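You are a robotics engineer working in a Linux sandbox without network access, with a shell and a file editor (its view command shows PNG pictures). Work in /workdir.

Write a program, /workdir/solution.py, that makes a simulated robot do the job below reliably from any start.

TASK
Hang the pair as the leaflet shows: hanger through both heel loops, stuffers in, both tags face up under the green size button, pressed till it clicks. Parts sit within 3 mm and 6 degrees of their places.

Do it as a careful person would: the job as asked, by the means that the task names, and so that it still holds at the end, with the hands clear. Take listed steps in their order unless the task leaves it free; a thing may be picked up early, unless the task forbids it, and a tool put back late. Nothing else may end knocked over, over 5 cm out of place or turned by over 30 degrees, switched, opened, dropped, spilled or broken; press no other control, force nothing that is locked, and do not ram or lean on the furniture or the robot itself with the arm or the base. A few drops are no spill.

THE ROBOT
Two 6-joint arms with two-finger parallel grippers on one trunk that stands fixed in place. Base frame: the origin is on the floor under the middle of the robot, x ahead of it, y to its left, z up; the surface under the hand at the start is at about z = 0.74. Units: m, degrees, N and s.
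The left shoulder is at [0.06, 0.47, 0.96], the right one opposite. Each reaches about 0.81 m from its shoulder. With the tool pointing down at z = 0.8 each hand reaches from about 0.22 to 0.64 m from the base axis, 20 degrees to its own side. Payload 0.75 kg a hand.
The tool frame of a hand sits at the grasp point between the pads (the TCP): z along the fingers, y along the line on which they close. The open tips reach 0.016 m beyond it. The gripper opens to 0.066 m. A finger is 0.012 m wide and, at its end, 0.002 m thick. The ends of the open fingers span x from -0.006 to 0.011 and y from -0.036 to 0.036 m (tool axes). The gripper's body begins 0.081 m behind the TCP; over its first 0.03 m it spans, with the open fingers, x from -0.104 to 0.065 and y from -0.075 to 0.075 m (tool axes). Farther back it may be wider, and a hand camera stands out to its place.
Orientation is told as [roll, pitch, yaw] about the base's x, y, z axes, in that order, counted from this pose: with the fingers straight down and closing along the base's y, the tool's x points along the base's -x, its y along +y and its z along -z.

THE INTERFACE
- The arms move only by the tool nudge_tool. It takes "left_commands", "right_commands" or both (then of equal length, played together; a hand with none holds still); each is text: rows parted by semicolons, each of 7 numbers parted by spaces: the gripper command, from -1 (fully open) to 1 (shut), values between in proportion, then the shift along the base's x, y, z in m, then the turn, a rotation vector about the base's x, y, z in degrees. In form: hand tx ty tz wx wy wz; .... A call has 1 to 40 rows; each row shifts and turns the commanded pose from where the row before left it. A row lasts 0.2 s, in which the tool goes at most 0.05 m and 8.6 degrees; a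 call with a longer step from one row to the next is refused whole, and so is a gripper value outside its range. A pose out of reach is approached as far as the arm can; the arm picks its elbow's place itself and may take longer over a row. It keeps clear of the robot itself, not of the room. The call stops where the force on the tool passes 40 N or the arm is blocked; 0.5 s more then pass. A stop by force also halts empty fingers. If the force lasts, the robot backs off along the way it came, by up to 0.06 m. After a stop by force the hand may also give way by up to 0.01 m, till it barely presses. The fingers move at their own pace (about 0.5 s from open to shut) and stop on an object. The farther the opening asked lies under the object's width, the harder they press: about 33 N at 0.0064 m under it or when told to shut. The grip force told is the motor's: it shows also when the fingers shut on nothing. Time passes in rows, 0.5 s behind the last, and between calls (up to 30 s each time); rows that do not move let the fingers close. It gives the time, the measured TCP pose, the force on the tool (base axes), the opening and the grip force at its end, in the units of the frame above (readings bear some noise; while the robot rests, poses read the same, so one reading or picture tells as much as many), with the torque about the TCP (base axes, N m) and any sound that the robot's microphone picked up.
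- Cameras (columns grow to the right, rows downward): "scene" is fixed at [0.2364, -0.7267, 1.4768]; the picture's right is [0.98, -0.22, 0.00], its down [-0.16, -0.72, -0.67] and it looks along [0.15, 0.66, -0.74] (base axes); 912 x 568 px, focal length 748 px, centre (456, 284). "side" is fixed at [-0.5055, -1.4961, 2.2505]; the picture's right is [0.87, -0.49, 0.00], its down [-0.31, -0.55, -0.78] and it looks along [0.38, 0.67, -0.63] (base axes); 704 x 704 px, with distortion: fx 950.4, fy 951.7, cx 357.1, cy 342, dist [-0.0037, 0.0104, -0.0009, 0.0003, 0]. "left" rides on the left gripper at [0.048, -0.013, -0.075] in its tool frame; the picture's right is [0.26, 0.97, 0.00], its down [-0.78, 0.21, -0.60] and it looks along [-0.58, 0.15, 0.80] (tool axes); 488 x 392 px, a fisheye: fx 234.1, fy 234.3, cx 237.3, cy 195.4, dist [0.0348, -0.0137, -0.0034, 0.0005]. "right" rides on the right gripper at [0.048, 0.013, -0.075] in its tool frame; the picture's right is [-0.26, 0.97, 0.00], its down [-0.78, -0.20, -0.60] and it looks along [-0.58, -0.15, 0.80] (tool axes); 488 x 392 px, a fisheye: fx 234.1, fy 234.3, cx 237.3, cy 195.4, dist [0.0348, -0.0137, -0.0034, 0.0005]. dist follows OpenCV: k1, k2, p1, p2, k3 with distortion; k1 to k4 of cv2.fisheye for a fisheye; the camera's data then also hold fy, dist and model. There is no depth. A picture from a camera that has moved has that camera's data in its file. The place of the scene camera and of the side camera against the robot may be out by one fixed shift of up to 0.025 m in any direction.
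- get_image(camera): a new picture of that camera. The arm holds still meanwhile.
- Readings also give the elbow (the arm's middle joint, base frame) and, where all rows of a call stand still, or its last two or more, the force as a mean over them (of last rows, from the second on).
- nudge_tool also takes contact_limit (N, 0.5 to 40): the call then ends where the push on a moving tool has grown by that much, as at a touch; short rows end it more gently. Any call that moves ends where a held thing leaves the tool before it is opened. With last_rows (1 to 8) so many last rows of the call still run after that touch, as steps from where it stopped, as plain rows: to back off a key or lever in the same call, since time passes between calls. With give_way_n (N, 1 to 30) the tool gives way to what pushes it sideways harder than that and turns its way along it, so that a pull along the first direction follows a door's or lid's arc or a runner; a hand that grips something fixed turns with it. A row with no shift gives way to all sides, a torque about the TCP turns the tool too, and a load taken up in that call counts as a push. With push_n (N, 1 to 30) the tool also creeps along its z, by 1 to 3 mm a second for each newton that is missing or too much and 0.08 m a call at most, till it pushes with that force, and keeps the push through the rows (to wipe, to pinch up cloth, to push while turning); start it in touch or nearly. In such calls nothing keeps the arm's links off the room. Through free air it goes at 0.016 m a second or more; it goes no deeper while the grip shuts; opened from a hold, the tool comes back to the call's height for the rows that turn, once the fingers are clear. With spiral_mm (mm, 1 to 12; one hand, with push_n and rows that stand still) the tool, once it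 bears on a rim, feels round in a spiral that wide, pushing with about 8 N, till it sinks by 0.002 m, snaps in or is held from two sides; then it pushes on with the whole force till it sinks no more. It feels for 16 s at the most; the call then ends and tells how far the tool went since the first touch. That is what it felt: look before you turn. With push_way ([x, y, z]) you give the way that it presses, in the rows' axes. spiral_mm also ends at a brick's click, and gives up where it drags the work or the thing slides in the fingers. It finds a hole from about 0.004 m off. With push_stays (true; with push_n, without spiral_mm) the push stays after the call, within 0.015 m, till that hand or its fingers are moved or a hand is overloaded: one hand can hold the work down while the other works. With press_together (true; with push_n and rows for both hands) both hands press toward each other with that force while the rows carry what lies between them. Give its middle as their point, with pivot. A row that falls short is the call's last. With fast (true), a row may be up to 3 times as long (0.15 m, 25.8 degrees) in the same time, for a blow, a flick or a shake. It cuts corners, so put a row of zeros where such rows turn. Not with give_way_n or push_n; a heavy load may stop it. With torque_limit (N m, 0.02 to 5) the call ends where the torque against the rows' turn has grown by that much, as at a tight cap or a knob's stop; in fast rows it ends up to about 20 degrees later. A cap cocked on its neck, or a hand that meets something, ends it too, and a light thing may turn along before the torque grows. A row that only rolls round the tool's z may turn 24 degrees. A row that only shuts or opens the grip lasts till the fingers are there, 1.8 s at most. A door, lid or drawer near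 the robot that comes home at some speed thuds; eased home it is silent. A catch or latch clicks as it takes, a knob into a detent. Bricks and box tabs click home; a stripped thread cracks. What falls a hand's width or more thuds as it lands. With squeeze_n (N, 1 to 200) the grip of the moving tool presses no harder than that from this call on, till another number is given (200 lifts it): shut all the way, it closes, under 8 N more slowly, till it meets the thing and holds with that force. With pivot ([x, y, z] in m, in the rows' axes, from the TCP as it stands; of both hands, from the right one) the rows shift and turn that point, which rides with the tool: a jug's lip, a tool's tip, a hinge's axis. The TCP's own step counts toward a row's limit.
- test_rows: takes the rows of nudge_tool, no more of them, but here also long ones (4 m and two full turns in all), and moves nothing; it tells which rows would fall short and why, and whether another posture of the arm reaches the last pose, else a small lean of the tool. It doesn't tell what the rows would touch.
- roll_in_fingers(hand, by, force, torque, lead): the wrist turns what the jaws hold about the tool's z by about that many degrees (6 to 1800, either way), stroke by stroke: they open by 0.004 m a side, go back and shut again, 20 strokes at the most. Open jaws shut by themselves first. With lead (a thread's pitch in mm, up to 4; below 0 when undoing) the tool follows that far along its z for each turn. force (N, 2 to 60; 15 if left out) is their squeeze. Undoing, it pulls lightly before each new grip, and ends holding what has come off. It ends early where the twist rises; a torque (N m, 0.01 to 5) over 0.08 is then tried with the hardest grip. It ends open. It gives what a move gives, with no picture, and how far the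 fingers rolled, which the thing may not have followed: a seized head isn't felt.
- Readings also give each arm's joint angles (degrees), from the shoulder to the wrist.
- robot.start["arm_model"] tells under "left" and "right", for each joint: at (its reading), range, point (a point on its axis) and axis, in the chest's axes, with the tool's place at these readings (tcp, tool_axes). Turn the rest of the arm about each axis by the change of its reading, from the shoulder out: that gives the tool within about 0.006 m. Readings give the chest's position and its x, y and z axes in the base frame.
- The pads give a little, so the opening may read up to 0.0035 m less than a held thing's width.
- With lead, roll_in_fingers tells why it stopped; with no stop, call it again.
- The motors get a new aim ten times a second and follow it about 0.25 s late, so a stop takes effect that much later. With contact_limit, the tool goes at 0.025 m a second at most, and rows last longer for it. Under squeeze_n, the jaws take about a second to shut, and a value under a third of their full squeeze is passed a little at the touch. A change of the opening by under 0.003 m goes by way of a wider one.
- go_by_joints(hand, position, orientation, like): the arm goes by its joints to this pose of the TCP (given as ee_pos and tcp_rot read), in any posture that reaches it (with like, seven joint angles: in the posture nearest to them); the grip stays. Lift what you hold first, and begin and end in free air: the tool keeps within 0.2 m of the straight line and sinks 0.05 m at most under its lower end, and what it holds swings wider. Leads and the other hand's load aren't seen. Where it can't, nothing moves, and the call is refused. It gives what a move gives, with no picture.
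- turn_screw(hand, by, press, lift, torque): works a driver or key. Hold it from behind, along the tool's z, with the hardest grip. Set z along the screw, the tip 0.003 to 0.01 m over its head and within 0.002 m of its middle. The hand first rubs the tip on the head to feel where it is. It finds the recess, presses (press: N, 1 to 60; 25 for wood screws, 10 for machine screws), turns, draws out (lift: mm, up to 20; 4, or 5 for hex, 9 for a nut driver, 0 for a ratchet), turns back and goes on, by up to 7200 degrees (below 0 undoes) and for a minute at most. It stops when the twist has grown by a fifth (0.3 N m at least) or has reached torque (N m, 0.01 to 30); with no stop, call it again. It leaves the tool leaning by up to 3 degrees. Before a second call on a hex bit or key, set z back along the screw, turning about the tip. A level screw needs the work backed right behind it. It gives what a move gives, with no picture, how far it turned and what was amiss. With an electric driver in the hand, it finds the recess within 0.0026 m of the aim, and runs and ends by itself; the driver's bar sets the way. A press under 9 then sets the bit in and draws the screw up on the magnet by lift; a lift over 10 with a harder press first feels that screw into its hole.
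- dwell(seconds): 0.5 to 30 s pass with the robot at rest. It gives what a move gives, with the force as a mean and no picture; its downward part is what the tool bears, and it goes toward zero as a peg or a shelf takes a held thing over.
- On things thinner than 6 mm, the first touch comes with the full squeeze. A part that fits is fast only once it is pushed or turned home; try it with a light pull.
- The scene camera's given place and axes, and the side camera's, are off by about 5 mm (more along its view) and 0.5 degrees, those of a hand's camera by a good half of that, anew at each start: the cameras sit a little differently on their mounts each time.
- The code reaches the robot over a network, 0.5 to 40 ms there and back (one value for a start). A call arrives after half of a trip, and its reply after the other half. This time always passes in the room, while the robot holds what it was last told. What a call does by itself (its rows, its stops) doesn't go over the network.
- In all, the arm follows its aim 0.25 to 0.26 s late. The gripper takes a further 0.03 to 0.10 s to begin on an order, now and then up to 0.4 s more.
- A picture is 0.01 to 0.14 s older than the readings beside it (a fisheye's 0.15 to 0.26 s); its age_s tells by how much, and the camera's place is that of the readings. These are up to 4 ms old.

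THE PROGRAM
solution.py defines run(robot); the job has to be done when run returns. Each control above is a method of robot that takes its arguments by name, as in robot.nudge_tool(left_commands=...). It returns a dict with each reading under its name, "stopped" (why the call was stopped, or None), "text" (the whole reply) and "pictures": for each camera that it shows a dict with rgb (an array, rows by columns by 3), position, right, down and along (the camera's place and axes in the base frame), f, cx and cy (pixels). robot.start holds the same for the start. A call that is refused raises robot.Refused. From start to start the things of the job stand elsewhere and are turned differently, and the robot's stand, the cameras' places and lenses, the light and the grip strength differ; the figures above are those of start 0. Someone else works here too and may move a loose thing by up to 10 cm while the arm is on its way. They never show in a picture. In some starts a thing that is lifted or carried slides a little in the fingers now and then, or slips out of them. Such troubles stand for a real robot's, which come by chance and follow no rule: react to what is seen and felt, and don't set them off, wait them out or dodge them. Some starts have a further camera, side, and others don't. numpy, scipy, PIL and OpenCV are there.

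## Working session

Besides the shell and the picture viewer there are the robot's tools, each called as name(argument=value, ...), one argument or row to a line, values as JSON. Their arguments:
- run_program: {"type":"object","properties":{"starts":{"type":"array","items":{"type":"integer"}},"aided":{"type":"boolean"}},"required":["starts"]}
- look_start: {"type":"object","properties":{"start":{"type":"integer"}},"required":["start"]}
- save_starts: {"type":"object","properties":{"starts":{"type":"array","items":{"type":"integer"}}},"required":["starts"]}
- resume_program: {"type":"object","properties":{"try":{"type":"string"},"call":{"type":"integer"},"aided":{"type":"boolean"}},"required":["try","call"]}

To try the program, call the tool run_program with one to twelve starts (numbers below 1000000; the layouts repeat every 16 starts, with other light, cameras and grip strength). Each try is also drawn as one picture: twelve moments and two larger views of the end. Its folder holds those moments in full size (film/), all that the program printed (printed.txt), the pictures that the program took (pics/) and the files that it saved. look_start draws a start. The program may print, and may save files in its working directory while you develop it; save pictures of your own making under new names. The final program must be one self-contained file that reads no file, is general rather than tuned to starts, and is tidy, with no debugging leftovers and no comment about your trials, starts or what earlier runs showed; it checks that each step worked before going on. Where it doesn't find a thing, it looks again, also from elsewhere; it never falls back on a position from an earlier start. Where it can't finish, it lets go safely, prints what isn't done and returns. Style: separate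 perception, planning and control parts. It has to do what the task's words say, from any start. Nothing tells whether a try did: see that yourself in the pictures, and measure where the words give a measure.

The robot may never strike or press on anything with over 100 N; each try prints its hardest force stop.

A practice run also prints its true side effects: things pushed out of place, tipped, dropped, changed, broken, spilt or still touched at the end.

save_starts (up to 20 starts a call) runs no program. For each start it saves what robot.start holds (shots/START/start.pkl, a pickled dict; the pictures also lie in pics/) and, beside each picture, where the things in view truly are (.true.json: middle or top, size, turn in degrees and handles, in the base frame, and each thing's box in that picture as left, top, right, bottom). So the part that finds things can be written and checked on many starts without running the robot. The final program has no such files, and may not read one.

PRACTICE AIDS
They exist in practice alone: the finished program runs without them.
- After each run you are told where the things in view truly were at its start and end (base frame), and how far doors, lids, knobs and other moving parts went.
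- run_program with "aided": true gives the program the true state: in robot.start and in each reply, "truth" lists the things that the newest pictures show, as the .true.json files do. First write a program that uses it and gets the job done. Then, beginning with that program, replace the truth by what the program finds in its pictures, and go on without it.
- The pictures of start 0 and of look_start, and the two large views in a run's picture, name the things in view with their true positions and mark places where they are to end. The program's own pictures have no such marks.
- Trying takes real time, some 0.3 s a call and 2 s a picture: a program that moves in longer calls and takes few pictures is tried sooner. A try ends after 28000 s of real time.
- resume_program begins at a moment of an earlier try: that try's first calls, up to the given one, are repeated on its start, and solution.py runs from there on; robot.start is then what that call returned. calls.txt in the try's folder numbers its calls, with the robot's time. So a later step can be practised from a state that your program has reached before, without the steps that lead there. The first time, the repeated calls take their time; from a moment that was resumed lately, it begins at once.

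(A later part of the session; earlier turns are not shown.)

```bash
cd /workdir && cat src/50_eyes.py
```

```text
# ======================================================================================
# Perception: keeping the estimate up to date
# ======================================================================================

TABLE = flat(0, 0, TABLE_Z)


@dataclass
class Sighting:
    """A fit, with how it bears on the belief and the noise that comes on top of it."""
    fit: EdgeFit
    rows: np.ndarray
    noise: np.ndarray
    faintness: float = 0.0

    @property
    def good(self):
        return self.fit.merit + self.faintness > GOOD_MATCH and self.fit.surprise < 30

    @property
    def hidden(self):
        return self.fit.count < EdgeFit.FEWEST

    @property
    def refuted(self):
        """Whether much of the thing should show, and does not."""
        return not self.hidden and self.fit.score + self.faintness + 1.2 / math.sqrt(self.fit.count + 1) < 0.33


class Scene:
    """All that is known of the robot and the things."""

    def __init__(self, start):
        self.belief = Belief()
        self.tools = {hand: Tool(self.belief, hand, start) for hand in HANDS}
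        self.cameras = {hand: tool.camera for hand, tool in self.tools.items()}
        for name, data in start["pictures"].items():
            if name not in HANDS:
                self.cameras[name] = Frame(self.belief, Picture(data).told_pose, sigmas(14, 0.6))
        kinds = [JIG, REST, LEFT_SHOE, RIGHT_SHOE, HANGER, KRAFT_TAG, BARCODE_TAG, STUFFER, STUFFER, BUTTON]
        self.things = [Thing(self.belief, kind) for kind in kinds + OTHER_BUTTONS]
        for kind, pose in ON_REST.items():
            self.one(kind).reset(pose, sigmas((1.5, 1.5, 0.3), (0.3, 0.3, 2)), self.one(REST))
        self.table = TableMap()
        self.pictures = {}
        self.latched = False

    def listen(self, text):
        """Notes from a reply's sounds whether the button has clicked on, or has come off again."""
        for sound in re.findall(r"snap|click|pop", " ".join(re.findall(r"heard.*", text))):
            self.latched = sound != "pop"

    def one(self, kind):
        return self.all(kind)[0]

    def all(self, kind):
        return [thing for thing in self.things if thing.kind is kind]

    def robot_bodies(self, camera):
        """The robot's own parts that may hide something from a camera, in the room's frame."""
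        bodies = [(DECK, np.eye(4))]
        for hand, tool in self.tools.items():
            bodies += [(mesh, tool.pose @ pose) for mesh, pose in tool.fingers(FINGER_MASKS)]
            if hand == camera:
                bodies.append((RAIL_MASK, tool.pose))
            else:
                elbow, wrist, axes, _ = tool.linkage.chain(tool.joints.readings + tool.joints.offsets)
                limbs = [tube(np.array(ends) / MM, 50, "unknown", axes[1])
                         for ends in ((tool.linkage.shoulder - 0.12 * UP, tool.linkage.shoulder),
                                      (tool.linkage.shoulder, elbow), (elbow, wrist))]
                bodies += [(HAND, tool.pose), (Mesh(limbs), np.eye(4))]
        return bodies

    def view(self, camera, without=()):
        """What a camera should see around some things; behind them there may be more than the table."""
        pose = self.cameras[camera].pose
        bodies = [(thing.kind.mesh, thing.pose) for thing in self.things if thing.found and thing not in without]
        view = View(self.pictures[camera], inverse(pose) @ TABLE,
                    [(mesh, inverse(pose) @ place) for mesh, place in bodies + self.robot_bodies(camera)])
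        if without:
            view.is_plain = lambda points: self.table.plain[SEARCH_GRID.index(apply(pose, points))]
        return view

    def match(self, camera, view, item, mesh, roughness, leeway=0.0):
        """Fits a frame's mesh to a picture, starting from the estimate."""
        eye = self.cameras[camera]
        rows, guess = item.rows_from(eye), inverse(eye.pose) @ item.pose
        reach = np.linalg.norm(apply(guess, mesh.centre))
        noise = spread_about(frame(mesh.centre), np.repeat([0.5 * roughness + 0.001 * reach,
                                                            roughness / mesh.radius + 0.25 * DEG], 3))
        fit = best_fit(view, mesh, guess, self.belief.spread(rows) + noise + leeway, roughness)
        on_table = np.mean(np.r_[np.any(fit.outline.pairs == MATERIAL["table"], axis=1), 0])
        return Sighting(fit, rows, noise, item.kind.faintness * on_table if isinstance(item, Thing) else 0.0)

    def accept(self, sighting):
        if sighting.good:
            self.belief.observe(sighting.rows, sighting.fit.information, sighting.fit.pull, sighting.noise)
        return sighting

    def sight(self, camera, thing, may_have_moved=False):
        """Corrects the estimate by what a camera's last picture shows of a thing."""
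        view, kind = self.view(camera, [thing]), thing.kind
        steady = self.match(camera, view, thing, kind.mesh, kind.roughness)
        if may_have_moved and not steady.hidden or steady.refuted and thing.kind is not JIG:
            moved = self.match(camera, view, thing, kind.mesh, kind.roughness, thing.leeway())
            gain = moved.fit.merit - steady.fit.merit
            needed = -0.01 if steady.fit.surprise > 16 else 0.04 + 0.5 * max(0, steady.fit.merit - SURE_MATCH)
            if moved.good and gain > needed:
                thing.loosen(thing.leeway())
                return self.accept(moved)
        return self.accept(steady)

    def sight_fingers(self, hand):
        """Finds where the camera sits on its hand from the outline of the open fingers."""
        tool = self.tools[hand]
        mesh = Mesh([mesh.placed(pose) for mesh, pose in tool.fingers(FINGERS)])
        backdrop = frame((0, 0, 0.3), rot_x(math.pi) @ rot_y(0.3))
        view = View(self.pictures[hand], backdrop, [])
        sighting = self.match(hand, view, tool, mesh, 0.15 * MM)
        if sighting.fit.merit > (GOOD_MATCH if tool.finger_fits else SURE_MATCH - 0.015 * tool.finger_looks):
            tool.finger_fits += self.accept(sighting).good
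        tool.finger_looks += 1

    def take_in(self, camera, picture, watched=()):
        """Corrects the estimate by a new picture.  Returns the sighting of each thing tried;
        the watched things are those that may have moved."""
        self.pictures[camera] = picture
        if camera in HANDS:
            tool = self.tools[camera]
            if tool.finger_fits < 5 and not self.load_of(tool) and tool.gap > 0.015:
                self.sight_fingers(camera)
        into = inverse(self.cameras[camera].pose)

        def size(thing):
            """How large the thing looks; zero if it is out of the picture."""
            middle = apply(into, thing.middle)
            angle = thing.kind.mesh.radius / np.linalg.norm(middle)
            return angle * (middle[2] > 0 and picture.shows(picture.project(middle[None]), -angle * picture.focal[0])[0])

        least = 0.06 if camera in HANDS else 0.0
        things = [thing for thing in self.things if thing.found and (thing in watched or size(thing) > least)]
        things.sort(key=lambda thing: (not thing.held, thing in watched, -size(thing)))
        return {thing: self.sight(camera, thing, thing in watched) for thing in things}

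    def weigh_side(self, camera, shoe):
        """Adds what a picture tells of whether a shoe is the left one, and names both shoes anew."""
        view = self.view(camera, [shoe])
        left, right = (self.match(camera, view, shoe, kind.mesh, kind.roughness, 0.1 * shoe.leeway()).fit
                       for kind in SHOES)
        if max(left.merit, right.merit) > GOOD_MATCH:
            shoe.leftness += (left.score - right.score) * min(left.count, right.count)
        shoes = sorted(self.all(LEFT_SHOE) + self.all(RIGHT_SHOE), key=lambda thing: -thing.leftness)
        for thing, kind in zip(shoes, SHOES):
            thing.kind = kind

    def weigh_ends(self, camera, thing):
        """Turns a part end for end if a close picture bears that out better, and tells whether it did.
        A button that lies on its side may hide its hole, so it stays in doubt."""
        view, kind = self.view(camera, [thing]), thing.kind
        fits = [self.match(camera, view, thing, mesh, 0.15 * MM, 0.02 * thing.leeway()).fit
                for mesh in (kind.mesh, Mesh([kind.mesh.placed(kind.reversal())]))]
        as_taken, turned_over = ((fit.score - 0.3) * fit.count for fit in fits)
        is_reversed = turned_over > as_taken + (kind is BUTTON)
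        if is_reversed:
            thing.reset(thing.pose @ kind.reversal(), sigmas(2, 1))
        thing.may_be_reversed = kind is BUTTON and thing.has_toppled
        return is_reversed

    def load_of(self, tool):
        return next((thing for thing in self.things if thing.parent is tool), None)

    def riders(self, thing):
        """The things that lie on this one, directly or on each other."""
        direct = [other for other in self.things if other.parent is thing]
        return direct + [rider for other in direct for rider in self.riders(other)]

    def lose(self, thing):
        """The thing's pose is no longer known; what was held is taken to lie under the hand."""
        if thing.held:
            thing.reset(flat(*thing.pose[:2, 3], TABLE_Z, yaw_of(thing.pose)), np.zeros(6))
        if thing.found:
            thing.leads, thing.may_be_reversed = [(thing.parent, thing.local)], True
        for lost in [thing] + self.riders(thing):
            lost.found = False

    def jostle(self, thing):
        """A thing may have been nudged, the hanger within its play, and what lies on it with it or not."""
        sigma = sigmas((0.15, 0.15, 0.02), (0.02, 0.02, 1)) if thing.kind is HANGER else sigmas((0.45, 0.3, 0.02), (0.02, 0.02, 0.3))
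        riders = [other for other in self.things if other.parent is thing]
        for rider in riders:
            rider.attach(thing.parent)
        for part in [thing] + riders:
            part.loosen(np.diag(sigma ** 2))
        for rider in riders:
            rider.attach(thing)

    def refind_load(self, tool, to_beat):
        """Looks for a held thing that has swung about the line between the fingertips."""
        thing = self.load_of(tool)
        view, pivot, local = self.view(tool.hand, [thing]), frame(FINGERTIP), thing.local
        trials = []
        for angle in np.arange(-60, 61, 10) * DEG:
            thing.local = pivot @ frame((0, 0, 0), rot_y(angle)) @ inverse(pivot) @ local
            fit = self.match(tool.hand, view, thing, thing.kind.mesh, thing.kind.roughness, 3 * thing.leeway()).fit
            trials.append((fit.merit, tool.camera.local @ fit.pose))
        merit, best = max(trials, key=lambda trial: trial[0])
        found = merit > max(GOOD_MATCH, to_beat + 0.12)
        thing.local = best if found else local
        thing.loosen(found * thing.leeway())
        return found and self.sight(tool.hand, thing).good

    def finds_at_leads(self, thing, cameras):
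        """Yields the best fit at a lost thing's leads, if it is good, as (camera, fit, None)."""
        trials = []
        for (parent, local), name in itertools.product(thing.leads, cameras):
            thing.reset(local, np.zeros(6), parent)
            leeway = thing.level_spread(sigmas((6, 6, 3), (6, 6, 10)))
            fit = self.match(name, self.view(name), thing, thing.kind.mesh, thing.kind.roughness, leeway).fit
            trials.append((fit.merit - 0.6 / math.sqrt(fit.count + 1) - 0.003 * fit.surprise, name, fit))
        merit, name, fit = max(trials, key=lambda trial: trial[0], default=(0, None, None))
        if merit > GOOD_MATCH + 0.05:
            yield name, fit, None

    def finds_on_table(self, thing, mesh, cameras):
        """Yields places on the table where a thing may be, as (camera, fit, stance)."""
        kind, top = thing.kind, cv2.erode(np.uint8(self.table.support()), np.ones((5, 5))) > 0
        top &= self.table.plain | (not thing.leads)
        for name in cameras:
            picture, camera, view = self.pictures[name], self.cameras[name].pose, self.view(name)
            alone = View(picture, view.ground, [])
            for spot in colour_spots(picture, camera, label_materials(view, camera), kind, top)[:4]:
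                least, best = GOOD_MATCH, None
                for stance, period in kind.stances()[:None if thing.leads else 1]:
                    poses = poses_at(spot, mesh, stance, period)
                    sigma = sigmas((5 + 0.15 * mesh.radius / MM,) * 2 + (1,), (0.5, 0.5, period / DEG / len(poses) / 2))
                    fit = fit_near(view, camera, mesh, kind.roughness, poses, sigma + 1e-6)
                    merit = fit.merit - 0.05 * (stance[2, 3] > 0)
                    if (merit > least and fit.count > 0.4 * len(alone.outline(mesh, fit.pose))
                            and self.has_room(mesh, camera @ fit.pose)):
                        least, best = merit, (name, fit, stance)
                if best:
                    yield best

    def finds_on_things(self, thing, spot, cameras):
        """Yields places on top of other things near a spot where a thing may have fallen, likewise."""
        kind, others = thing.kind, [other for other in self.things if other.found and not other.held]
        poses = landings(kind, spot, height_map((other.kind, other.pose) for other in others))
        for name in cameras if poses else ():
            picture, camera = self.pictures[name], self.cameras[name].pose
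            unlike = [other for other in others if other.kind.colours != kind.colours]
            labels = label_materials(self.view(name, unlike), camera)
            poses.sort(key=lambda pose: -kind.wears(labels_at(picture, labels, apply(inverse(camera) @ pose, kind.hull))).sum())
            fit = fit_near(self.view(name), camera, kind.mesh, kind.roughness, poses[:100], sigmas((8, 8, 4), (7, 7, 10)))
            if fit.merit > GOOD_MATCH + 0.08:
                yield name, fit, None

    def evidence(self, thing, mesh, cameras):
        """How far these cameras together bear a thing's pose out; negative if they speak against it."""
        sightings = [self.match(name, self.view(name), thing, mesh, thing.kind.roughness) for name in cameras]
        return sum((sighting.fit.score + sighting.faintness - 0.25) * math.sqrt(sighting.fit.count)
                   for sighting in sightings if not sighting.hidden)

    def discover(self, thing, cameras):
        """Looks for a thing at its leads, all over the table and on top of others, in the last pictures
        of these cameras; if it is found, all of them refine its pose."""
        self.lose(thing)
        parts, last = [thing] + self.riders(thing), (thing.local, np.zeros(6), thing.parent)
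        mesh = Mesh([part.kind.mesh.placed(inverse(thing.pose) @ part.pose) for part in parts])
        finds = itertools.chain(self.finds_at_leads(thing, cameras), self.finds_on_table(thing, mesh, cameras),
                                self.finds_on_things(thing, thing.middle, cameras) if thing.leads else ())
        most, best = 0.0, None
        for name, fit, stance in finds:
            thing.reset(fit.pose, sigmas(3, 3), self.cameras[name])
            evidence = self.evidence(thing, mesh, cameras)
            if evidence > most:
                most, best = evidence, (name, fit, stance)
                if fit.merit > SURE_MATCH and evidence > 3:
                    break
        if best is None:
            thing.reset(*last)
            return False
        first, fit, stance = best
        thing.reset(fit.pose, sigmas(3, 3), self.cameras[first])
        thing.attach(None)
        if stance is not None:
            self.set_on_table(thing, stance)
        for part in parts:
            part.found, part.sought, part.leads = True, False, []
            self.table.explain(apply(part.pose, part.kind.hull))
        for name, part in itertools.product(sorted(cameras, key=lambda name: name != first), parts):
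            self.sight(name, part)
        return True

    def has_room(self, mesh, pose):
        """Whether no other thing stands in the middle of this place."""
        middle = apply(pose, mesh.centre)
        for other in self.things:
            corners = other.kind.mesh.vertices[:, :2]
            inside = apply(inverse(other.pose), middle)[:2]
            if other.found and not other.held and np.all((inside > corners.min(0)) & (inside < corners.max(0))):
                return False
        return True

    def set_on_table(self, thing, stance):
        """Takes in that the thing lies on the table in this stance."""
        twist = twist_between(thing.pose, settled(thing.pose, TABLE @ stance))
        information = np.diag([0, 0, 1, 1, 1, 0] / sigmas(0.2, 0.15) ** 2)
        thing.loosen(np.diag(sigmas(1, 0.5) ** 2))
        rows = np.kron(np.eye(2), thing.pose[:3, :3]) @ thing.rows()
        self.belief.observe(rows, information, information @ twist, np.zeros((6, 6)))

    def map_table(self, cameras):
        for name in cameras:
            pose = self.cameras[name].pose
            self.table.add(self.pictures[name], pose, label_materials(self.view(name), pose))
```

```bash
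cd /workdir && cat src/60_plan.py | sed -n 1,330p
```

```text
# ======================================================================================
# Planning: room for the hand
# ======================================================================================

FINGER_POINTS = FINGERS[1].surface(3.5 * MM)
HAND_POINTS = HAND.surface(10 * MM)


def finger_points(gap):
    """Points all over both fingers, in the tool frame."""
    one = FINGER_POINTS + (0, gap / 2, 0)
    return np.vstack([one, one * (1, -1, 1)])


def apply_each(poses, points):
    return points @ poses[..., :3, :3].swapaxes(-1, -2) + poses[..., None, :3, 3]


class Obstacles:
    """A height map of bodies, given as (kind, pose), and of a scene's unknown things and the
    deck; grown by a few margins."""

    MARGINS = np.array([0, 2, 4, 8, 14, 22]) * MM

    def __init__(self, bodies, scene=None):
        heights = height_map(bodies)
        if scene:
            others = scene.table.heights()
            others[SEARCH_GRID.centres(0)[:, 0].reshape(others.shape) < DECK_EDGE] = DECK_TOP
            heights = np.maximum(heights, cv2.resize(np.float32(np.where(others > TABLE_Z, others, 0)),
                                                     FINE_GRID.shape[::-1], interpolation=cv2.INTER_NEAREST))
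        self.layers = []
        for margin in self.MARGINS:
            disc = cv2.getStructuringElement(cv2.MORPH_ELLIPSE, (2 * round(margin / FINE_GRID.cell) + 1,) * 2)
            self.layers.append(cv2.dilate(heights, disc) + margin)

    def room(self, points):
        """The widest margin that each set of points keeps from the obstacles; negative if none."""
        cells = FINE_GRID.index(points)
        room = np.full(points.shape[:-2], -MM)
        for margin, layer in zip(self.MARGINS, self.layers):
            room = np.where(np.all(points[..., 2] > layer[cells], axis=-1), margin, room)
        return room

    def priced(self, room, prices):
        """The price of each room, from those of touching and of each margin."""
        return np.array(prices)[np.searchsorted(self.MARGINS, room + 1e-9)]

    def passage_cost(self, clouds):
        """What the tightness of a move through these sets of points costs.  It is infinite if they
        touch something, other than in getting out of a tight start."""
        room = np.minimum(self.room(clouds), clouds[..., 2].min(axis=-1) - TABLE_Z + 5 * MM)
        costs = self.priced(room, (np.inf, 30, 16, 8, 3, 1, 0))
        costs[:min(len(costs) // 4, np.argmax(room >= 0))] = 60
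        return costs.max() + 0.15 * costs.sum()

    def hand_cost(self, poses, gap):
        """What the tightness of a hand at these poses costs; infinite where it would touch."""
        body, fingers = apply_each(poses, HAND_POINTS), apply_each(poses, finger_points(gap))
        tips = finger_points(gap)[:, 2] > 0
        rooms = [np.minimum(self.room(body), body[..., 2].min(axis=-1) - TABLE_Z),
                 self.room(fingers[..., ~tips, :]), self.room(fingers[..., tips, :])]
        prices = [(np.inf, np.inf, 14, 5, 1.5, 0.2, 0), (np.inf, 14, 4, 1.5, 0.3, 0, 0), (np.inf, 3, 1, 0.4, 0.1, 0, 0)]
        total = sum(map(self.priced, rooms, prices))
        return np.where(fingers[..., 2].min(axis=-1) > TABLE_Z - 1.5 * MM, total, np.inf)


def standing_bodies(scene, without=()):
    """The things that stand about; a lost one counts where it was last seen."""
    return [(thing.kind, thing.pose) for thing in scene.things if not thing.held and thing not in without]


# ======================================================================================
# Planning: paths, as joint readings for each row of a call
# ======================================================================================

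def eased(twist, step):
    """Shares of a move, slow at both ends, in rows of about that length at most."""
    length = max(np.linalg.norm(twist[:3]) / step, np.linalg.norm(twist[3:]) / min(7 * DEG, 10 * step))
    even = np.linspace(0, 1, max(2, math.ceil(1.3 * length + 1)))[1:]
    return even - 0.5 * np.sin(2 * math.pi * even) / (2 * math.pi)


def straight_path(tool, start, end, step):
    twist = twist_between(start, end)
    return tool.readings_for(np.array([twisted(start, share * twist) for share in eased(twist, step)]))


def paced(tool, course, step):
    """Rows along a finely sampled course of readings, slow at both ends."""
    poses = np.array([tool.pose_at(row) for row in course])
    twists = np.array([twist_between(a, b) for a, b in zip(poses, poses[1:])])
    lengths = np.maximum(np.linalg.norm(twists[:, :3], axis=1), np.linalg.norm(twists[:, 3:], axis=1) * step / (7 * DEG))
    run = np.r_[0, np.cumsum(lengths + 1e-9)]
    marks = run[-1] * eased(np.r_[run[-1], np.zeros(5)], step)
    return np.array([np.interp(marks, run, joint) for joint in course.T]).T


def headroom(tool, pose):
    """How far the hand can go straight up from a pose."""
    heights = np.arange(0.005, 0.36, 0.005)
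    blocked = joint_room(tool.readings_for(np.array([raised(pose, height) for height in heights]))) < -3 * DEG
    return 0.005 * np.argmax(np.r_[blocked, True])


def crossing(tool, start, end, bow, roll_timing):
    """The readings of a swing with all joints turning evenly, but for the wrist's roll, which may
    come early or late.  Its middle is bowed outward and upward by so much."""
    first, last = tool.readings_for(start), tool.readings_for(end)
    shares = np.linspace(0, 1, 8 + int(np.abs(last - first).sum() / (3 * DEG)))
    course = first + np.outer(shares, last - first)
    course[:, 5] = np.interp(shares, roll_timing, (first[5], last[5]))
    poses = np.array([tool.pose_at(row) for row in course])
    outward = np.c_[np.cos(course[:, 0]), np.sin(course[:, 0]), 0 * shares]
    poses[:, :3, 3] += np.minimum(1, 1.3 * np.sin(math.pi * shares))[:, None] * (bow[0] * outward + bow[1] * UP)
    return tool.readings_for(poses), poses


def free_path(scene, tool, end, step=0.03):
    """Straight up, across and straight down to a pose, by the way that is best for being short and low,
    for keeping the elbow bent and the hand and its load clear; None if every way touches something."""
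    obstacles, load = Obstacles(standing_bodies(scene), scene), scene.load_of(tool)
    points = np.vstack([HAND_POINTS, finger_points(tool.gap)[::3]] + ([apply(load.local, load.kind.hull)] if load else []))
    ends = np.array([tool.pose, end])
    levels = ends[:, 2, 3].min() + np.arange(0, 0.3, 0.025)
    lifts = np.unique(np.clip(levels[:, None] - ends[:, 2, 3], 0, [headroom(tool, pose) for pose in ends]), axis=0)
    bows = itertools.product((0, -0.05, -0.1, -0.16, 0.05), (0, 0.05, 0.11))
    ways = [(8 * lift.max() + 9 * np.abs(bow).sum() + 0.8 * (timing != (0, 1)), lift, bow, timing)
            for lift, bow, timing in itertools.product(lifts, bows, ((0, 1), (0, 0.45), (0.55, 1)))]
    least, best, bend = np.inf, None, min(45 * DEG, *tool.readings_for(ends)[:, 2])
    for cost, lift, bow, timing in sorted(ways, key=lambda way: way[0]):
        if cost >= least:
            break
        course, poses = crossing(tool, *map(raised, ends, lift), bow, timing)
        if joint_room(course).min() >= min(-4 * DEG, joint_room(course[[0, -1]]).min() - DEG):
            cost += obstacles.passage_cost(apply_each(poses, points)) + 0.4 * max(0, bend - course[:, 2].min()) / DEG
            least, best = min((least, best), (cost, (course, poses)), key=lambda option: option[0])
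    if best is None:
        return None
    course, poses = best
    up, down = (straight_path(tool, a, b, 0.7 * step)[:None if np.abs(a - b).max() > MM else 0]
                for a, b in ((ends[0], poses[0]), (poses[-1], end)))
    return np.vstack([up, paced(tool, course, step), down])


def parking_pose(tool):
    """Folded over the deck, out of the other arm's way and of the cameras' sight."""
    return tool.pose_at(np.array([-80 * tool.linkage.side, -25, 122, 0, 83, 0]) * DEG)


def lookout_pose(tool, spot, height=0.2):
    """A pose from which the hand's camera sees a spot of the table, or None."""
    away = spot[:2] - tool.linkage.shoulder[:2]
    heading = math.atan2(away[1], away[0])
    for pitch, back in itertools.product((0, -15, -30), (0.05, 0.1, 0.15, 0.2, 0.25)):
        pose = frame((*(spot[:2] - back * unit(away)), TABLE_Z + height),
                     rot_z(heading) @ rot_y(pitch * DEG) @ TOOL_DOWN)
        if joint_room(tool.readings_for(pose)) > 5 * DEG and back >= -0.004 * pitch:
            return pose
    return None


# ======================================================================================
# Planning: grasps
# ======================================================================================

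@dataclass
class Grasp:
    """The tool's pose in a part's frame, the part's width there, how wide to open for it, and
    whether the fingertips must bear on what the part lies on."""
    pose: np.ndarray
    width: float
    opening: float
    cost: float
    on_surface: bool = False


def pinch(x, z, heading, pitch, roll, width, spare, cost=0.0):
    """A grasp with the middle of the fingertips at (x, 0, z) in the part's frame; in millimetres
    and degrees.  A negative pitch leans the hand toward its camera."""
    turn = rot_z(heading * DEG) @ rot_x(roll * DEG) @ rot_y(pitch * DEG) @ TOOL_DOWN
    pose = frame(np.array([x, 0, z]) * MM - turn @ FINGERTIP, turn)
    return Grasp(pose, width * MM, min(FULL_GAP, (width + 2 * spare) * MM),
                 cost + (pitch / 25) ** 2 + (roll / 6) ** 2)


def shows_point(grasp, point):
    """Whether a point of the part (millimetres) lies within the hand camera's picture."""
    seen = apply(inverse(grasp.pose), np.array(point) * MM) - (0.048, 0, -0.075)
    return -77 * DEG < math.atan2(seen[0], seen[2]) < 2 * DEG


def sine(degrees):
    return abs(math.sin(degrees * DEG))


def hanger_grasps():
    """On the stud."""
    return [pinch(-28.1, 7 + 4 * sine(pitch), heading, pitch, 0, 6.8, 7, 0.5 * sine(heading) ** 2)
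            for heading in range(0, 360, 15) for pitch in range(-45, 41, 5)]


def toppled_grasps(middle, foot, widths):
    """From the side and from the foot of a part, by its width for each heading."""
    return [replace(pinch(0, middle if abs(pitch) < 110 else foot, heading, pitch, 0, width, 5), cost=12)
            for heading, width in widths for pitch in (-145, -135, -125, -105, -90, -75, 75, 90, 105, 125, 135)]


def button_grasps():
    return ([pinch(0, 6 + 3 * sine(pitch), heading, pitch, 0, 18.6, 7)
             for heading in range(0, 360, 15) for pitch in range(-55, 46, 5)]
            + [pinch(0, 9.5, heading, pitch, 0, 18.6, 4, 2) for heading in range(0, 360, 5) for pitch in (-55, -50, 45)]
            + toppled_grasps(8, 6.5, [(heading, 18.6) for heading in range(0, 360, 15)]))


def stuffer_grasps():
    widths = [(0, 30.8), (90, 39.6), (180, 30.8), (270, 39.6)]
    return [pinch(0, 52, heading, pitch, roll, width, 5, 0.5 * bool(heading % 180)) for heading, width in widths
            for pitch in range(-55, 46, 5) for roll in (-8, 0, 8)] + toppled_grasps(32, 12, widths)


def shoe_grasps():
    """Across the collar, square or at a slant, clear of the strap and best with the heel loop in sight."""
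    grasps = [pinch(x, z, heading, pitch, roll, 58, 8, (64 - x) / 20 + (z - 48) / 5)
              for x, z in ((48, 48), (56, 48), (64, 48), (40, 55), (52, 55))
              for heading in (0, 180) for pitch in range(-60, 36, 5) for roll in range(-15, 16, 5)]
    grasps += [pinch(x, z, slant + 90 - 90 * flip, -flip * pitch, flip * math.copysign(roll, slant), 58, 8,
                     (64 - x) / 20 + (z - 48) / 5 + (slant / 13) ** 2)
               for x, z in ((38, 51), (42, 55)) for slant in (-22, -12, 12, 22) for flip in (1, -1)
               for pitch in range(20, 46, 5) for roll in (0, 5, 10, 15)]
    for grasp in grasps:
        grasp.cost += 0 if shows_point(grasp, (0, 0, 72)) else 2.5
    return [grasp for grasp in grasps if apply(grasp.pose, [0, 0, -0.015])[0] < 0.071]


def tag_grasps():
    """Across the tail where it overhangs; for a fallen tag also farther up, lengthwise, or flat on a surface."""
    pitches = range(-45, 41, 5)
    grasps = [pinch(x, -3 - 20 * sine(roll), heading, pitch, roll, 40, 4, abs(roll) / 4 - (x + 36) / 15)
              for x in (-36, -41) for heading in (0, 180) for pitch in pitches for roll in (-8, -4, 0, 4, 8)]
    grasps += [pinch(x, -2, heading, pitch, 0, 40, 4, 8) for x in (-22, -8) for heading in (0, 180) for pitch in pitches]
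    grasps += [pinch(-19.85, -1.5, heading, pitch, 0, 58.1, 4, 10) for heading in (90, 270) for pitch in pitches]
    return grasps + [replace(pinch(x, 1.8 + 5 * sine(pitch), heading, pitch, 0, 40, 4, 5 + abs(pitch) / 4),
                             on_surface=True)
                     for x in (-36, -24) for heading in (0, 180) for pitch in range(-20, 21, 5)]


GRASPS = {HANGER: hanger_grasps(), STUFFER: stuffer_grasps(), BUTTON: button_grasps(),
          **dict.fromkeys(SHOES, shoe_grasps()), **dict.fromkeys(TAGS, tag_grasps())}


def reach_cost(tool, poses):
    """What nearness to the joints' limits costs at these tool poses; infinite beyond them.
    A nearly straight elbow makes the hand unsteady."""
    readings = tool.readings_for(poses)
    room, bend = joint_room(readings), readings[..., 2] - JOINT_LOW[2]
    cost = 3 * np.maximum(1 - room / (14 * DEG), 0) ** 2 + 7 * np.maximum(1 - bend / (50 * DEG), 0) ** 2
    return np.where(room > 0, cost, np.inf)


def standing_cost(tool, kind, poses, obstacles, wanted=True):
    """For each (wanted) grasp of a kind, the cost of holding the part at the worst of these poses."""
    grasps = GRASPS[kind]
    hands = np.array(poses)[:, None] @ np.array([grasp.pose for grasp in grasps])
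    lifted = hands.copy()
    lifted[..., 2, 3] += 0.03
    cost = np.where(wanted, np.maximum(reach_cost(tool, hands), reach_cost(tool, lifted)).max(axis=0), np.inf)
    openings = np.array([grasp.opening for grasp in grasps])
    for opening in np.unique(openings):
        chosen = np.isfinite(cost) & (openings == opening)
        if chosen.any():
            cost[chosen] += obstacles.hand_cost(hands[:, chosen], opening).max(axis=0)
    return cost


def own_cost(kind):
    return np.array([grasp.cost for grasp in GRASPS[kind]])


def picking_cost(tool, kind, pose, obstacles):
    return standing_cost(tool, kind, [pose], obstacles) + own_cost(kind)


def reach_estimate(tool, kind, places, costs):
    """For each place of a part, the least of these costs of its grasps together with that of reaching
    the place; by a sample of the grasps."""
    usable = np.argsort(costs)[:np.isfinite(costs).sum()]
    usable = usable[np.unique(np.geomspace(1, len(usable) + 1e-6, 50).astype(int)) - 1] if len(usable) else usable
    hands = np.array([grasp.pose for grasp in GRASPS[kind]])[usable]
    return (reach_cost(tool, places[:, None] @ hands) + costs[usable]).min(axis=1, initial=np.inf)


# ======================================================================================
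# Planning: where the parts go, and how they get there
# ======================================================================================

@dataclass
class Goal:
    """A part's place on a base (None for the room), and the shifts from it, in the base's axes,
    by way of which the part comes in."""
    base: Thing
    local: np.ndarray
    approach: np.ndarray = field(default_factory=lambda: np.array([(0, 0, 20), (0, 0, 4)]) * MM)

    @property
    def pose(self):
        return self.local if self.base is None else self.base.pose @ self.local

    def off(self, shift):
        """The pose moved by a shift in the base's axes."""
        return shifted(self.pose, shift if self.base is None else self.base.pose[:3, :3] @ shift)

    def track(self):
        """The poses that the part passes at its lowest."""
        entry = self.approach[0] * (1, 1, 0)
        return [self.off(share * entry) for share in ((1, 0.5, 0) if entry.any() else (0,))]

    def variants(self, kind):
        """The same place with the part turned in each way that makes no difference."""
        count = min(24, round(2 * math.pi / kind.period))
        return [Goal(self.base, self.local @ flat(0, 0, 0, 2 * math.pi * k / count), self.approach)
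                for k in range(count)]

    def leg_of(self, thing):
        """The index of the last shift that a thing on its way in has passed, or the number of shifts
        if it is seated.  None if it is not on its way in."""
        offset = apply(self.local, (inverse(self.pose) @ thing.pose)[:3, 3]) - self.local[:3, 3]
        legs = np.diff(self.approach, axis=0, append=np.zeros((1, 3)))
        shares = np.clip(np.sum((offset - self.approach) * legs, axis=1) / np.sum(legs * legs, axis=1), 0, 1)
        aside = np.linalg.norm(self.approach + shares[:, None] * legs - offset, axis=1)
```

```bash
cd /workdir && cat src/60_plan.py | sed -n 330,620p
```

```text
        aside = np.linalg.norm(self.approach + shares[:, None] * legs - offset, axis=1)
        if self.base is None or aside.min() > 8 * MM or max(self.miss(thing)[1:]) > 25 * DEG:
            return None
        if np.linalg.norm(offset) > 8 * MM:
            return max(1, np.argmin(aside))
        return len(legs) - (not offset[2] < 4 * MM < self.approach[-1, 2])

    def offset(self, thing):
        """Where a thing's middle is, from where it should be."""
        return thing.middle - apply(self.pose, thing.kind.mesh.centre)

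    def miss(self, thing):
        """How far a thing is from the place: its middle's distance, its turn and its tilt."""
        error = inverse(self.pose) @ thing.pose
        return np.linalg.norm(self.offset(thing)), abs(wrap(yaw_of(error), thing.kind.period)), tilt_of(error)


@dataclass(eq=False)
class Step:
    """A step of the leaflet: a kind of part, its place on the jig, the step that it rests on."""
    kind: Kind
    on_jig: np.ndarray
    base: "Step"
    approach: list
    thing: Thing = None
    tries: int = 0
    corrections: int = 0

    def is_within(self, scene, millimetres):
        """Whether its part sits within that distance, and twice as many degrees, of its place."""
        if self.thing is None or not self.thing.found:
            return False
        distance, turn, tilt = self.goal(scene).miss(self.thing)
        return scene.latched if self.kind is BUTTON else distance < millimetres * MM and max(turn, tilt) < 2 * millimetres * DEG

    def planned_goal(self, scene):
        return Goal(scene.one(JIG), self.on_jig, np.array(self.approach) * MM)

    def goal(self, scene):
        """The place as it follows from where the base truly lies.  The tags keep square to the jig
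        though the hanger has play on its pins; a stuffer makes up for half of what its shoe is off."""
        planned = self.planned_goal(scene)
        if self.base is None:
            return planned
        base, local = self.base.thing, inverse(self.base.on_jig) @ self.on_jig
        shares = (0, 0, 0, 0, 0, 1) if base.kind is HANGER else (0.5, 0.5, 0, 0, 0, 0)
        local = twisted(local, shares * twist_between(local, inverse(base.pose) @ planned.pose))
        return Goal(base, local, planned.approach)


def leaflet_steps():
    def from_above(*heights):
        return [(0, 0, height) for height in heights]

    hanger = Step(HANGER, place(0, 0, 70), None, from_above(36, 14))
    shoes = [Step(kind, place(18.3, 42.7 * side, 0), None,
                  [(2, 30 * side, 82), (2, 30 * side, 30), (2, 29 * side, 1), (2, 14 * side, 1), (2, 0, 1)])
             for kind, side in zip(SHOES, (1, -1))]
    on_insole = frame(np.array([46.8, 0, 23.3]) * MM, rot_y(1.4 * DEG))
    stuffers = [Step(STUFFER, shoe.on_jig @ on_insole, shoe, [(1, -side, 76), (1, -side, 56), (0.7, 0, 10)])
                for shoe, side in zip(shoes, (1, -1))]
    return [hanger, *shoes, *stuffers,
            Step(KRAFT_TAG, place(-28.1, 0, 74, -90), hanger, from_above(38, 20)),
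            Step(BARCODE_TAG, place(-28.1, 0, 75, 90), hanger, from_above(38, 19)),
            Step(BUTTON, place(-28.1, 0, 76), hanger, from_above(36, 17))]


@dataclass
class Carry:
    """One pick and place."""
    thing: Thing
    tool: Tool
    grasp: Grasp
    goal: Goal
    cost: float


class Planner:
    """Chooses the next carry toward a step, minding the steps still to come."""

    EASY, RELAY = 7.0, 4.0

    def __init__(self, scene, steps):
        self.scene, self.steps = scene, steps
        self.failures = []

    def take_stock(self):
        """Notes for each step which part, if any, lies at or about its place."""
        for step in self.steps:
            step.thing = None
            for thing in self.scene.all(step.kind) if step.base is None or step.base.thing else ():
                goal = step.goal(self.scene)
                if thing.found and not thing.held and np.linalg.norm((inverse(goal.pose) @ thing.pose)[:3, 3]) < 0.016:
                    step.thing = thing
                    thing.attach(goal.base)

    def candidates(self, step):
        """The things that could serve for a step."""
        if step.thing:
            return [step.thing]
        return [thing for thing in self.scene.all(step.kind) if all(other.thing is not thing for other in self.steps)]

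    def is_loose(self, thing):
        return not thing.held and thing.kind is not JIG and all(step.thing is not thing for step in self.steps)

    def loose_things(self):
        return [thing for thing in self.scene.things if thing.found and thing.kind in GRASPS and self.is_loose(thing)]

    def open_steps(self):
        return [step for step in self.steps if step.thing is None]

    def zones(self, steps):
        return [(step.kind, pose) for step in steps for pose in step.planned_goal(self.scene).track()]

    def obstacles(self, without, extra=()):
        without = without + [rider for thing in without if thing for rider in self.scene.riders(thing)]
        return Obstacles(standing_bodies(self.scene, without) + list(extra), self.scene)

    def obstacles_at(self, step):
        """What will stand about when the time of that step has come."""
        earlier = [other for other in self.steps[:self.steps.index(step)] if other.thing is None]
        return self.obstacles(self.loose_things() + [step.thing],
                              [(other.kind, other.planned_goal(self.scene).pose) for other in earlier])

    def distrust(self, thing, tool):
        """For each grasp, a cost for being like those with which this hand failed on the thing."""
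        turns = np.array([grasp.pose[:3, :3] for grasp in GRASPS[thing.kind]])
        return sum(2.5 * (np.sum(turns * failure.grasp.pose[:3, :3], axis=(1, 2)) > 1 + 2 * math.cos(18 * DEG))
                   for failure in self.failures if failure.thing is thing and failure.tool is tool)

    def direct(self, thing, start, goal, obstacles, goal_obstacles):
        """The cheapest way for one hand to take a part from a pose to a goal, or None."""
        best, kind = None, thing.kind
        for tool in self.scene.tools.values():
            picking = picking_cost(tool, kind, start, obstacles) + self.distrust(thing, tool)
            for variant in goal.variants(kind):
                wanted = picking < (best.cost if best else np.inf)
                costs = picking + standing_cost(tool, kind, variant.track(), goal_obstacles, wanted)
                index = np.argmin(costs)
                cost = costs[index] + 0.1 * abs(wrap(yaw_of(variant.pose) - yaw_of(start)))
                if cost < (best.cost if best else np.inf):
                    best = Carry(thing, tool, GRASPS[kind][index], variant, cost)
        return best

    def free_places(self, thing, obstacles, stance=np.eye(4), period=None):
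        """Poses where a part can wait, a tag on a pedestal; and a cost for lying near other things."""
        scene, kind = self.scene, thing.kind
        if kind in TAGS:
            middle = flat(*kind.mesh.centre[:2])
            poses = np.array([scene.one(REST).pose @ ON_REST[tag] @ middle @ place(0, 0, 0, turn) @ inverse(middle)
                              for tag in TAGS for turn in range(0, 360, 15)])
            poses = poses[obstacles.room(apply_each(poses, kind.hull) + 4.3 * MM * UP) >= 4 * MM]
            return poses, np.zeros(len(poses))
        taken = (obstacles.layers[0][::2, ::2] > 0) | ~scene.table.support()
        distances = cv2.distanceTransform(np.uint8(~taken), cv2.DIST_L2, 5) * SEARCH_GRID.cell
        turns = np.arange(0, (period or kind.period) - 1e-9, 22.5 * DEG)
        poses = np.array([flat(x, y, TABLE_Z, yaw) for x in np.arange(0.26, 0.66, 0.025)
                          for y in np.arange(-0.6, 0.6, 0.035) for yaw in turns])
        points = apply(stance, kind.hull)
        points = np.vstack([level(cv2.convexHull(np.float32(points[:, :2]))[:, 0], 0), points[::25]])
        room = distances[SEARCH_GRID.index(apply_each(poses, points))].min(axis=1)
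        return poses[room > 0.015] @ stance, 200 * np.maximum(0.032 - room[room > 0.015], 0)

    def best_leg(self, thing, places, bounds, onward):
        """The carry to one of these places that is cheapest with the onward cost of it and its index, or
        None.  The places are tried in the order of these lower bounds."""
        best, obstacles = None, self.obstacles([thing])
        for rank, index in enumerate(np.argsort(bounds)[:60]):
            if bounds[index] >= (best.cost - 0.5 if best else np.inf) or best and rank > 20:
                break
            leg = self.direct(thing, thing.pose, Goal(None, places[index]), obstacles, obstacles)
            cost = leg.cost + onward(leg, index) if leg else np.inf
            best = replace(leg, cost=cost) if cost < (best.cost if best else np.inf) else best
        return best

    def stand_up(self, thing):
        """The carry that sets a toppled part upright on a free place; else on its side on one from
        which it can be stood up; else None."""
        kind, tools, now = thing.kind, self.scene.tools.values(), self.obstacles([thing])
        from_above = np.where([grasp.pose[2, 2] < -0.5 for grasp in GRASPS[kind]], 0, np.inf)
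        picking = {tool: picking_cost(tool, kind, thing.pose, now) for tool in tools}

        def onward(leg, index):
            return extra[index] + min(np.min(picking_cost(tool, kind, leg.goal.pose, now) + from_above) for tool in tools)

        for stance, _ in kind.stances():
            places, extra = self.free_places(thing, self.obstacles([thing], self.zones(self.open_steps())), stance, math.tau)
            extra += np.linalg.norm(places[:, :3, 3] - thing.middle, axis=1)
            bounds = (extra + np.min([reach_estimate(tool, kind, places, picking[tool]) for tool in tools], 0)
                      + np.min([reach_estimate(tool, kind, places, own_cost(kind) + from_above) for tool in tools], 0))
            leg = self.best_leg(thing, places, bounds, onward)
            if leg:
                return leg
        return None

    def relay(self, thing, step, waits):
        """The first leg of the cheapest way to a step's place by a free place, or None.  If the other
        hand goes on from there, it may set the part down once more for a better grasp.  A thing that
        waits keeps out of the way of the steps before its own."""
        if thing.has_toppled:
            return self.stand_up(thing)
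        kind, start, goal = thing.kind, thing.pose, step.planned_goal(self.scene)
        now, then = self.obstacles([thing]), self.obstacles_at(step)
        meanwhile = self.obstacles([thing], self.zones(self.open_steps())) if waits else now
        later = meanwhile if waits else then
        places, extra = self.free_places(thing, meanwhile)
        extra += sum(np.linalg.norm(places[:, :2, 3] - end[:2, 3], axis=1) for end in (start, goal.pose))
        tools, own = list(self.scene.tools.values()), own_cost(kind)
        placing = [[own + standing_cost(tool, kind, variant.track(), then) for variant in goal.variants(kind)[:2]]
                   for tool in tools]
        regrasping = {tool: self.RELAY + 2 + np.min(costs) for tool, costs in zip(tools, placing)}
        other = dict(zip(tools, tools[::-1]))

        def estimate(tool, costs):
            return reach_estimate(tool, kind, places, costs)

        def onward(leg, index):
            last, partner = self.direct(thing, leg.goal.pose, goal, later, then), other[leg.tool]
            by_regrasping = picking_cost(partner, kind, leg.goal.pose, later).min() + regrasping[partner]
            return extra[index] + min(last.cost if last else np.inf, by_regrasping)

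        second = np.min([estimate(tool, costs) for tool, variants in zip(tools, placing) for costs in variants], 0)
        bounds = extra + np.min([estimate(tool, picking_cost(tool, kind, start, now))
                                 + np.minimum(second, estimate(other[tool], own) + regrasping[other[tool]])
                                 for tool in tools], 0)
        return self.best_leg(thing, places, bounds, onward)

    def placing_cost(self, thing, poses):
        """What it costs to bring a held thing to each of these poses, as it sits in the fingers."""
        hands = np.array(poses) @ inverse(thing.local)
        return reach_cost(thing.parent, hands) + self.obstacles([]).hand_cost(hands, thing.parent.gap + 0.01)

    def resting_place(self, thing):
        """The handiest free place for putting down a held thing, or None."""
        places, costs = self.free_places(thing, self.obstacles([]))
        costs += (reach_cost(thing.parent, places @ inverse(thing.local))
                  + 5 * np.linalg.norm(places[:, :3, 3] - thing.pose[:3, 3], axis=1))
        places, costs = (array[np.argsort(costs)[:60]] for array in (places, costs))
        costs = costs + self.placing_cost(thing, places) if len(places) else costs
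        return Goal(None, places[np.argmin(costs)]) if np.isfinite(costs).any() else None

    def ease_of_picking(self, thing, obstacles):
        return min(picking_cost(tool, thing.kind, thing.pose, obstacles).min() for tool in self.scene.tools.values())

    def crowding(self, thing):
        """The loose neighbour that makes a thing hard to pick up, if there is one."""
        cost = self.ease_of_picking(thing, self.obstacles([thing]))
        for other in self.loose_things() if cost > self.EASY else ():
            if other is not thing and np.linalg.norm(other.middle - thing.middle) < 0.2:
                if self.ease_of_picking(thing, self.obstacles([thing, other])) < cost - 6:
                    return other
        return None

    def in_the_way(self, thing, step):
        """A loose thing that lies where the step's part must go, or that it would hem in."""
        goal = step.planned_goal(self.scene)
        zone = Obstacles(self.zones([step]))
        for other in self.loose_things():
            if other is thing or np.linalg.norm(other.middle - apply(goal.pose, step.kind.mesh.centre)) > 0.25:
                continue
            if step.kind in SHOES and zone.room(apply(other.pose, other.kind.hull)) < 14 * MM:
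                return other
            hemmed = self.ease_of_picking(other, self.obstacles([other, thing], [(step.kind, goal.pose)]))
            if hemmed > self.EASY and hemmed > self.ease_of_picking(other, self.obstacles([other, thing])) + 6:
                return other
        return None

    def put_aside(self, thing, depth=2):
        """The carry that takes a thing, or first what hems it in, out of the way."""
        neighbour = depth and self.crowding(thing)
        carry = neighbour and self.put_aside(neighbour, depth - 1)
        return carry or self.relay(thing, [step for step in self.open_steps() if step.kind is thing.kind][-1], True)

    def next_carry(self, step, things):
        """The next carry toward a step with one of these things; None if there is no way."""
        options = []
        for thing in things:
            obstacles = self.obstacles([thing])
            carry = self.direct(thing, thing.pose, step.goal(self.scene), obstacles, obstacles)
            options.append((carry.cost if carry else np.inf, thing, carry))
        cost, thing, carry = min(options, key=lambda option: option[0])
        blocker = None if step.thing else self.in_the_way(thing, step) or self.crowding(thing)
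        aside = blocker and self.put_aside(blocker)
        if aside or cost < self.EASY or step.thing and carry:
            return aside or carry
        relay = self.relay(thing, step, False)
        return relay if relay and (thing.has_toppled or relay.cost + self.RELAY < cost) else carry
```

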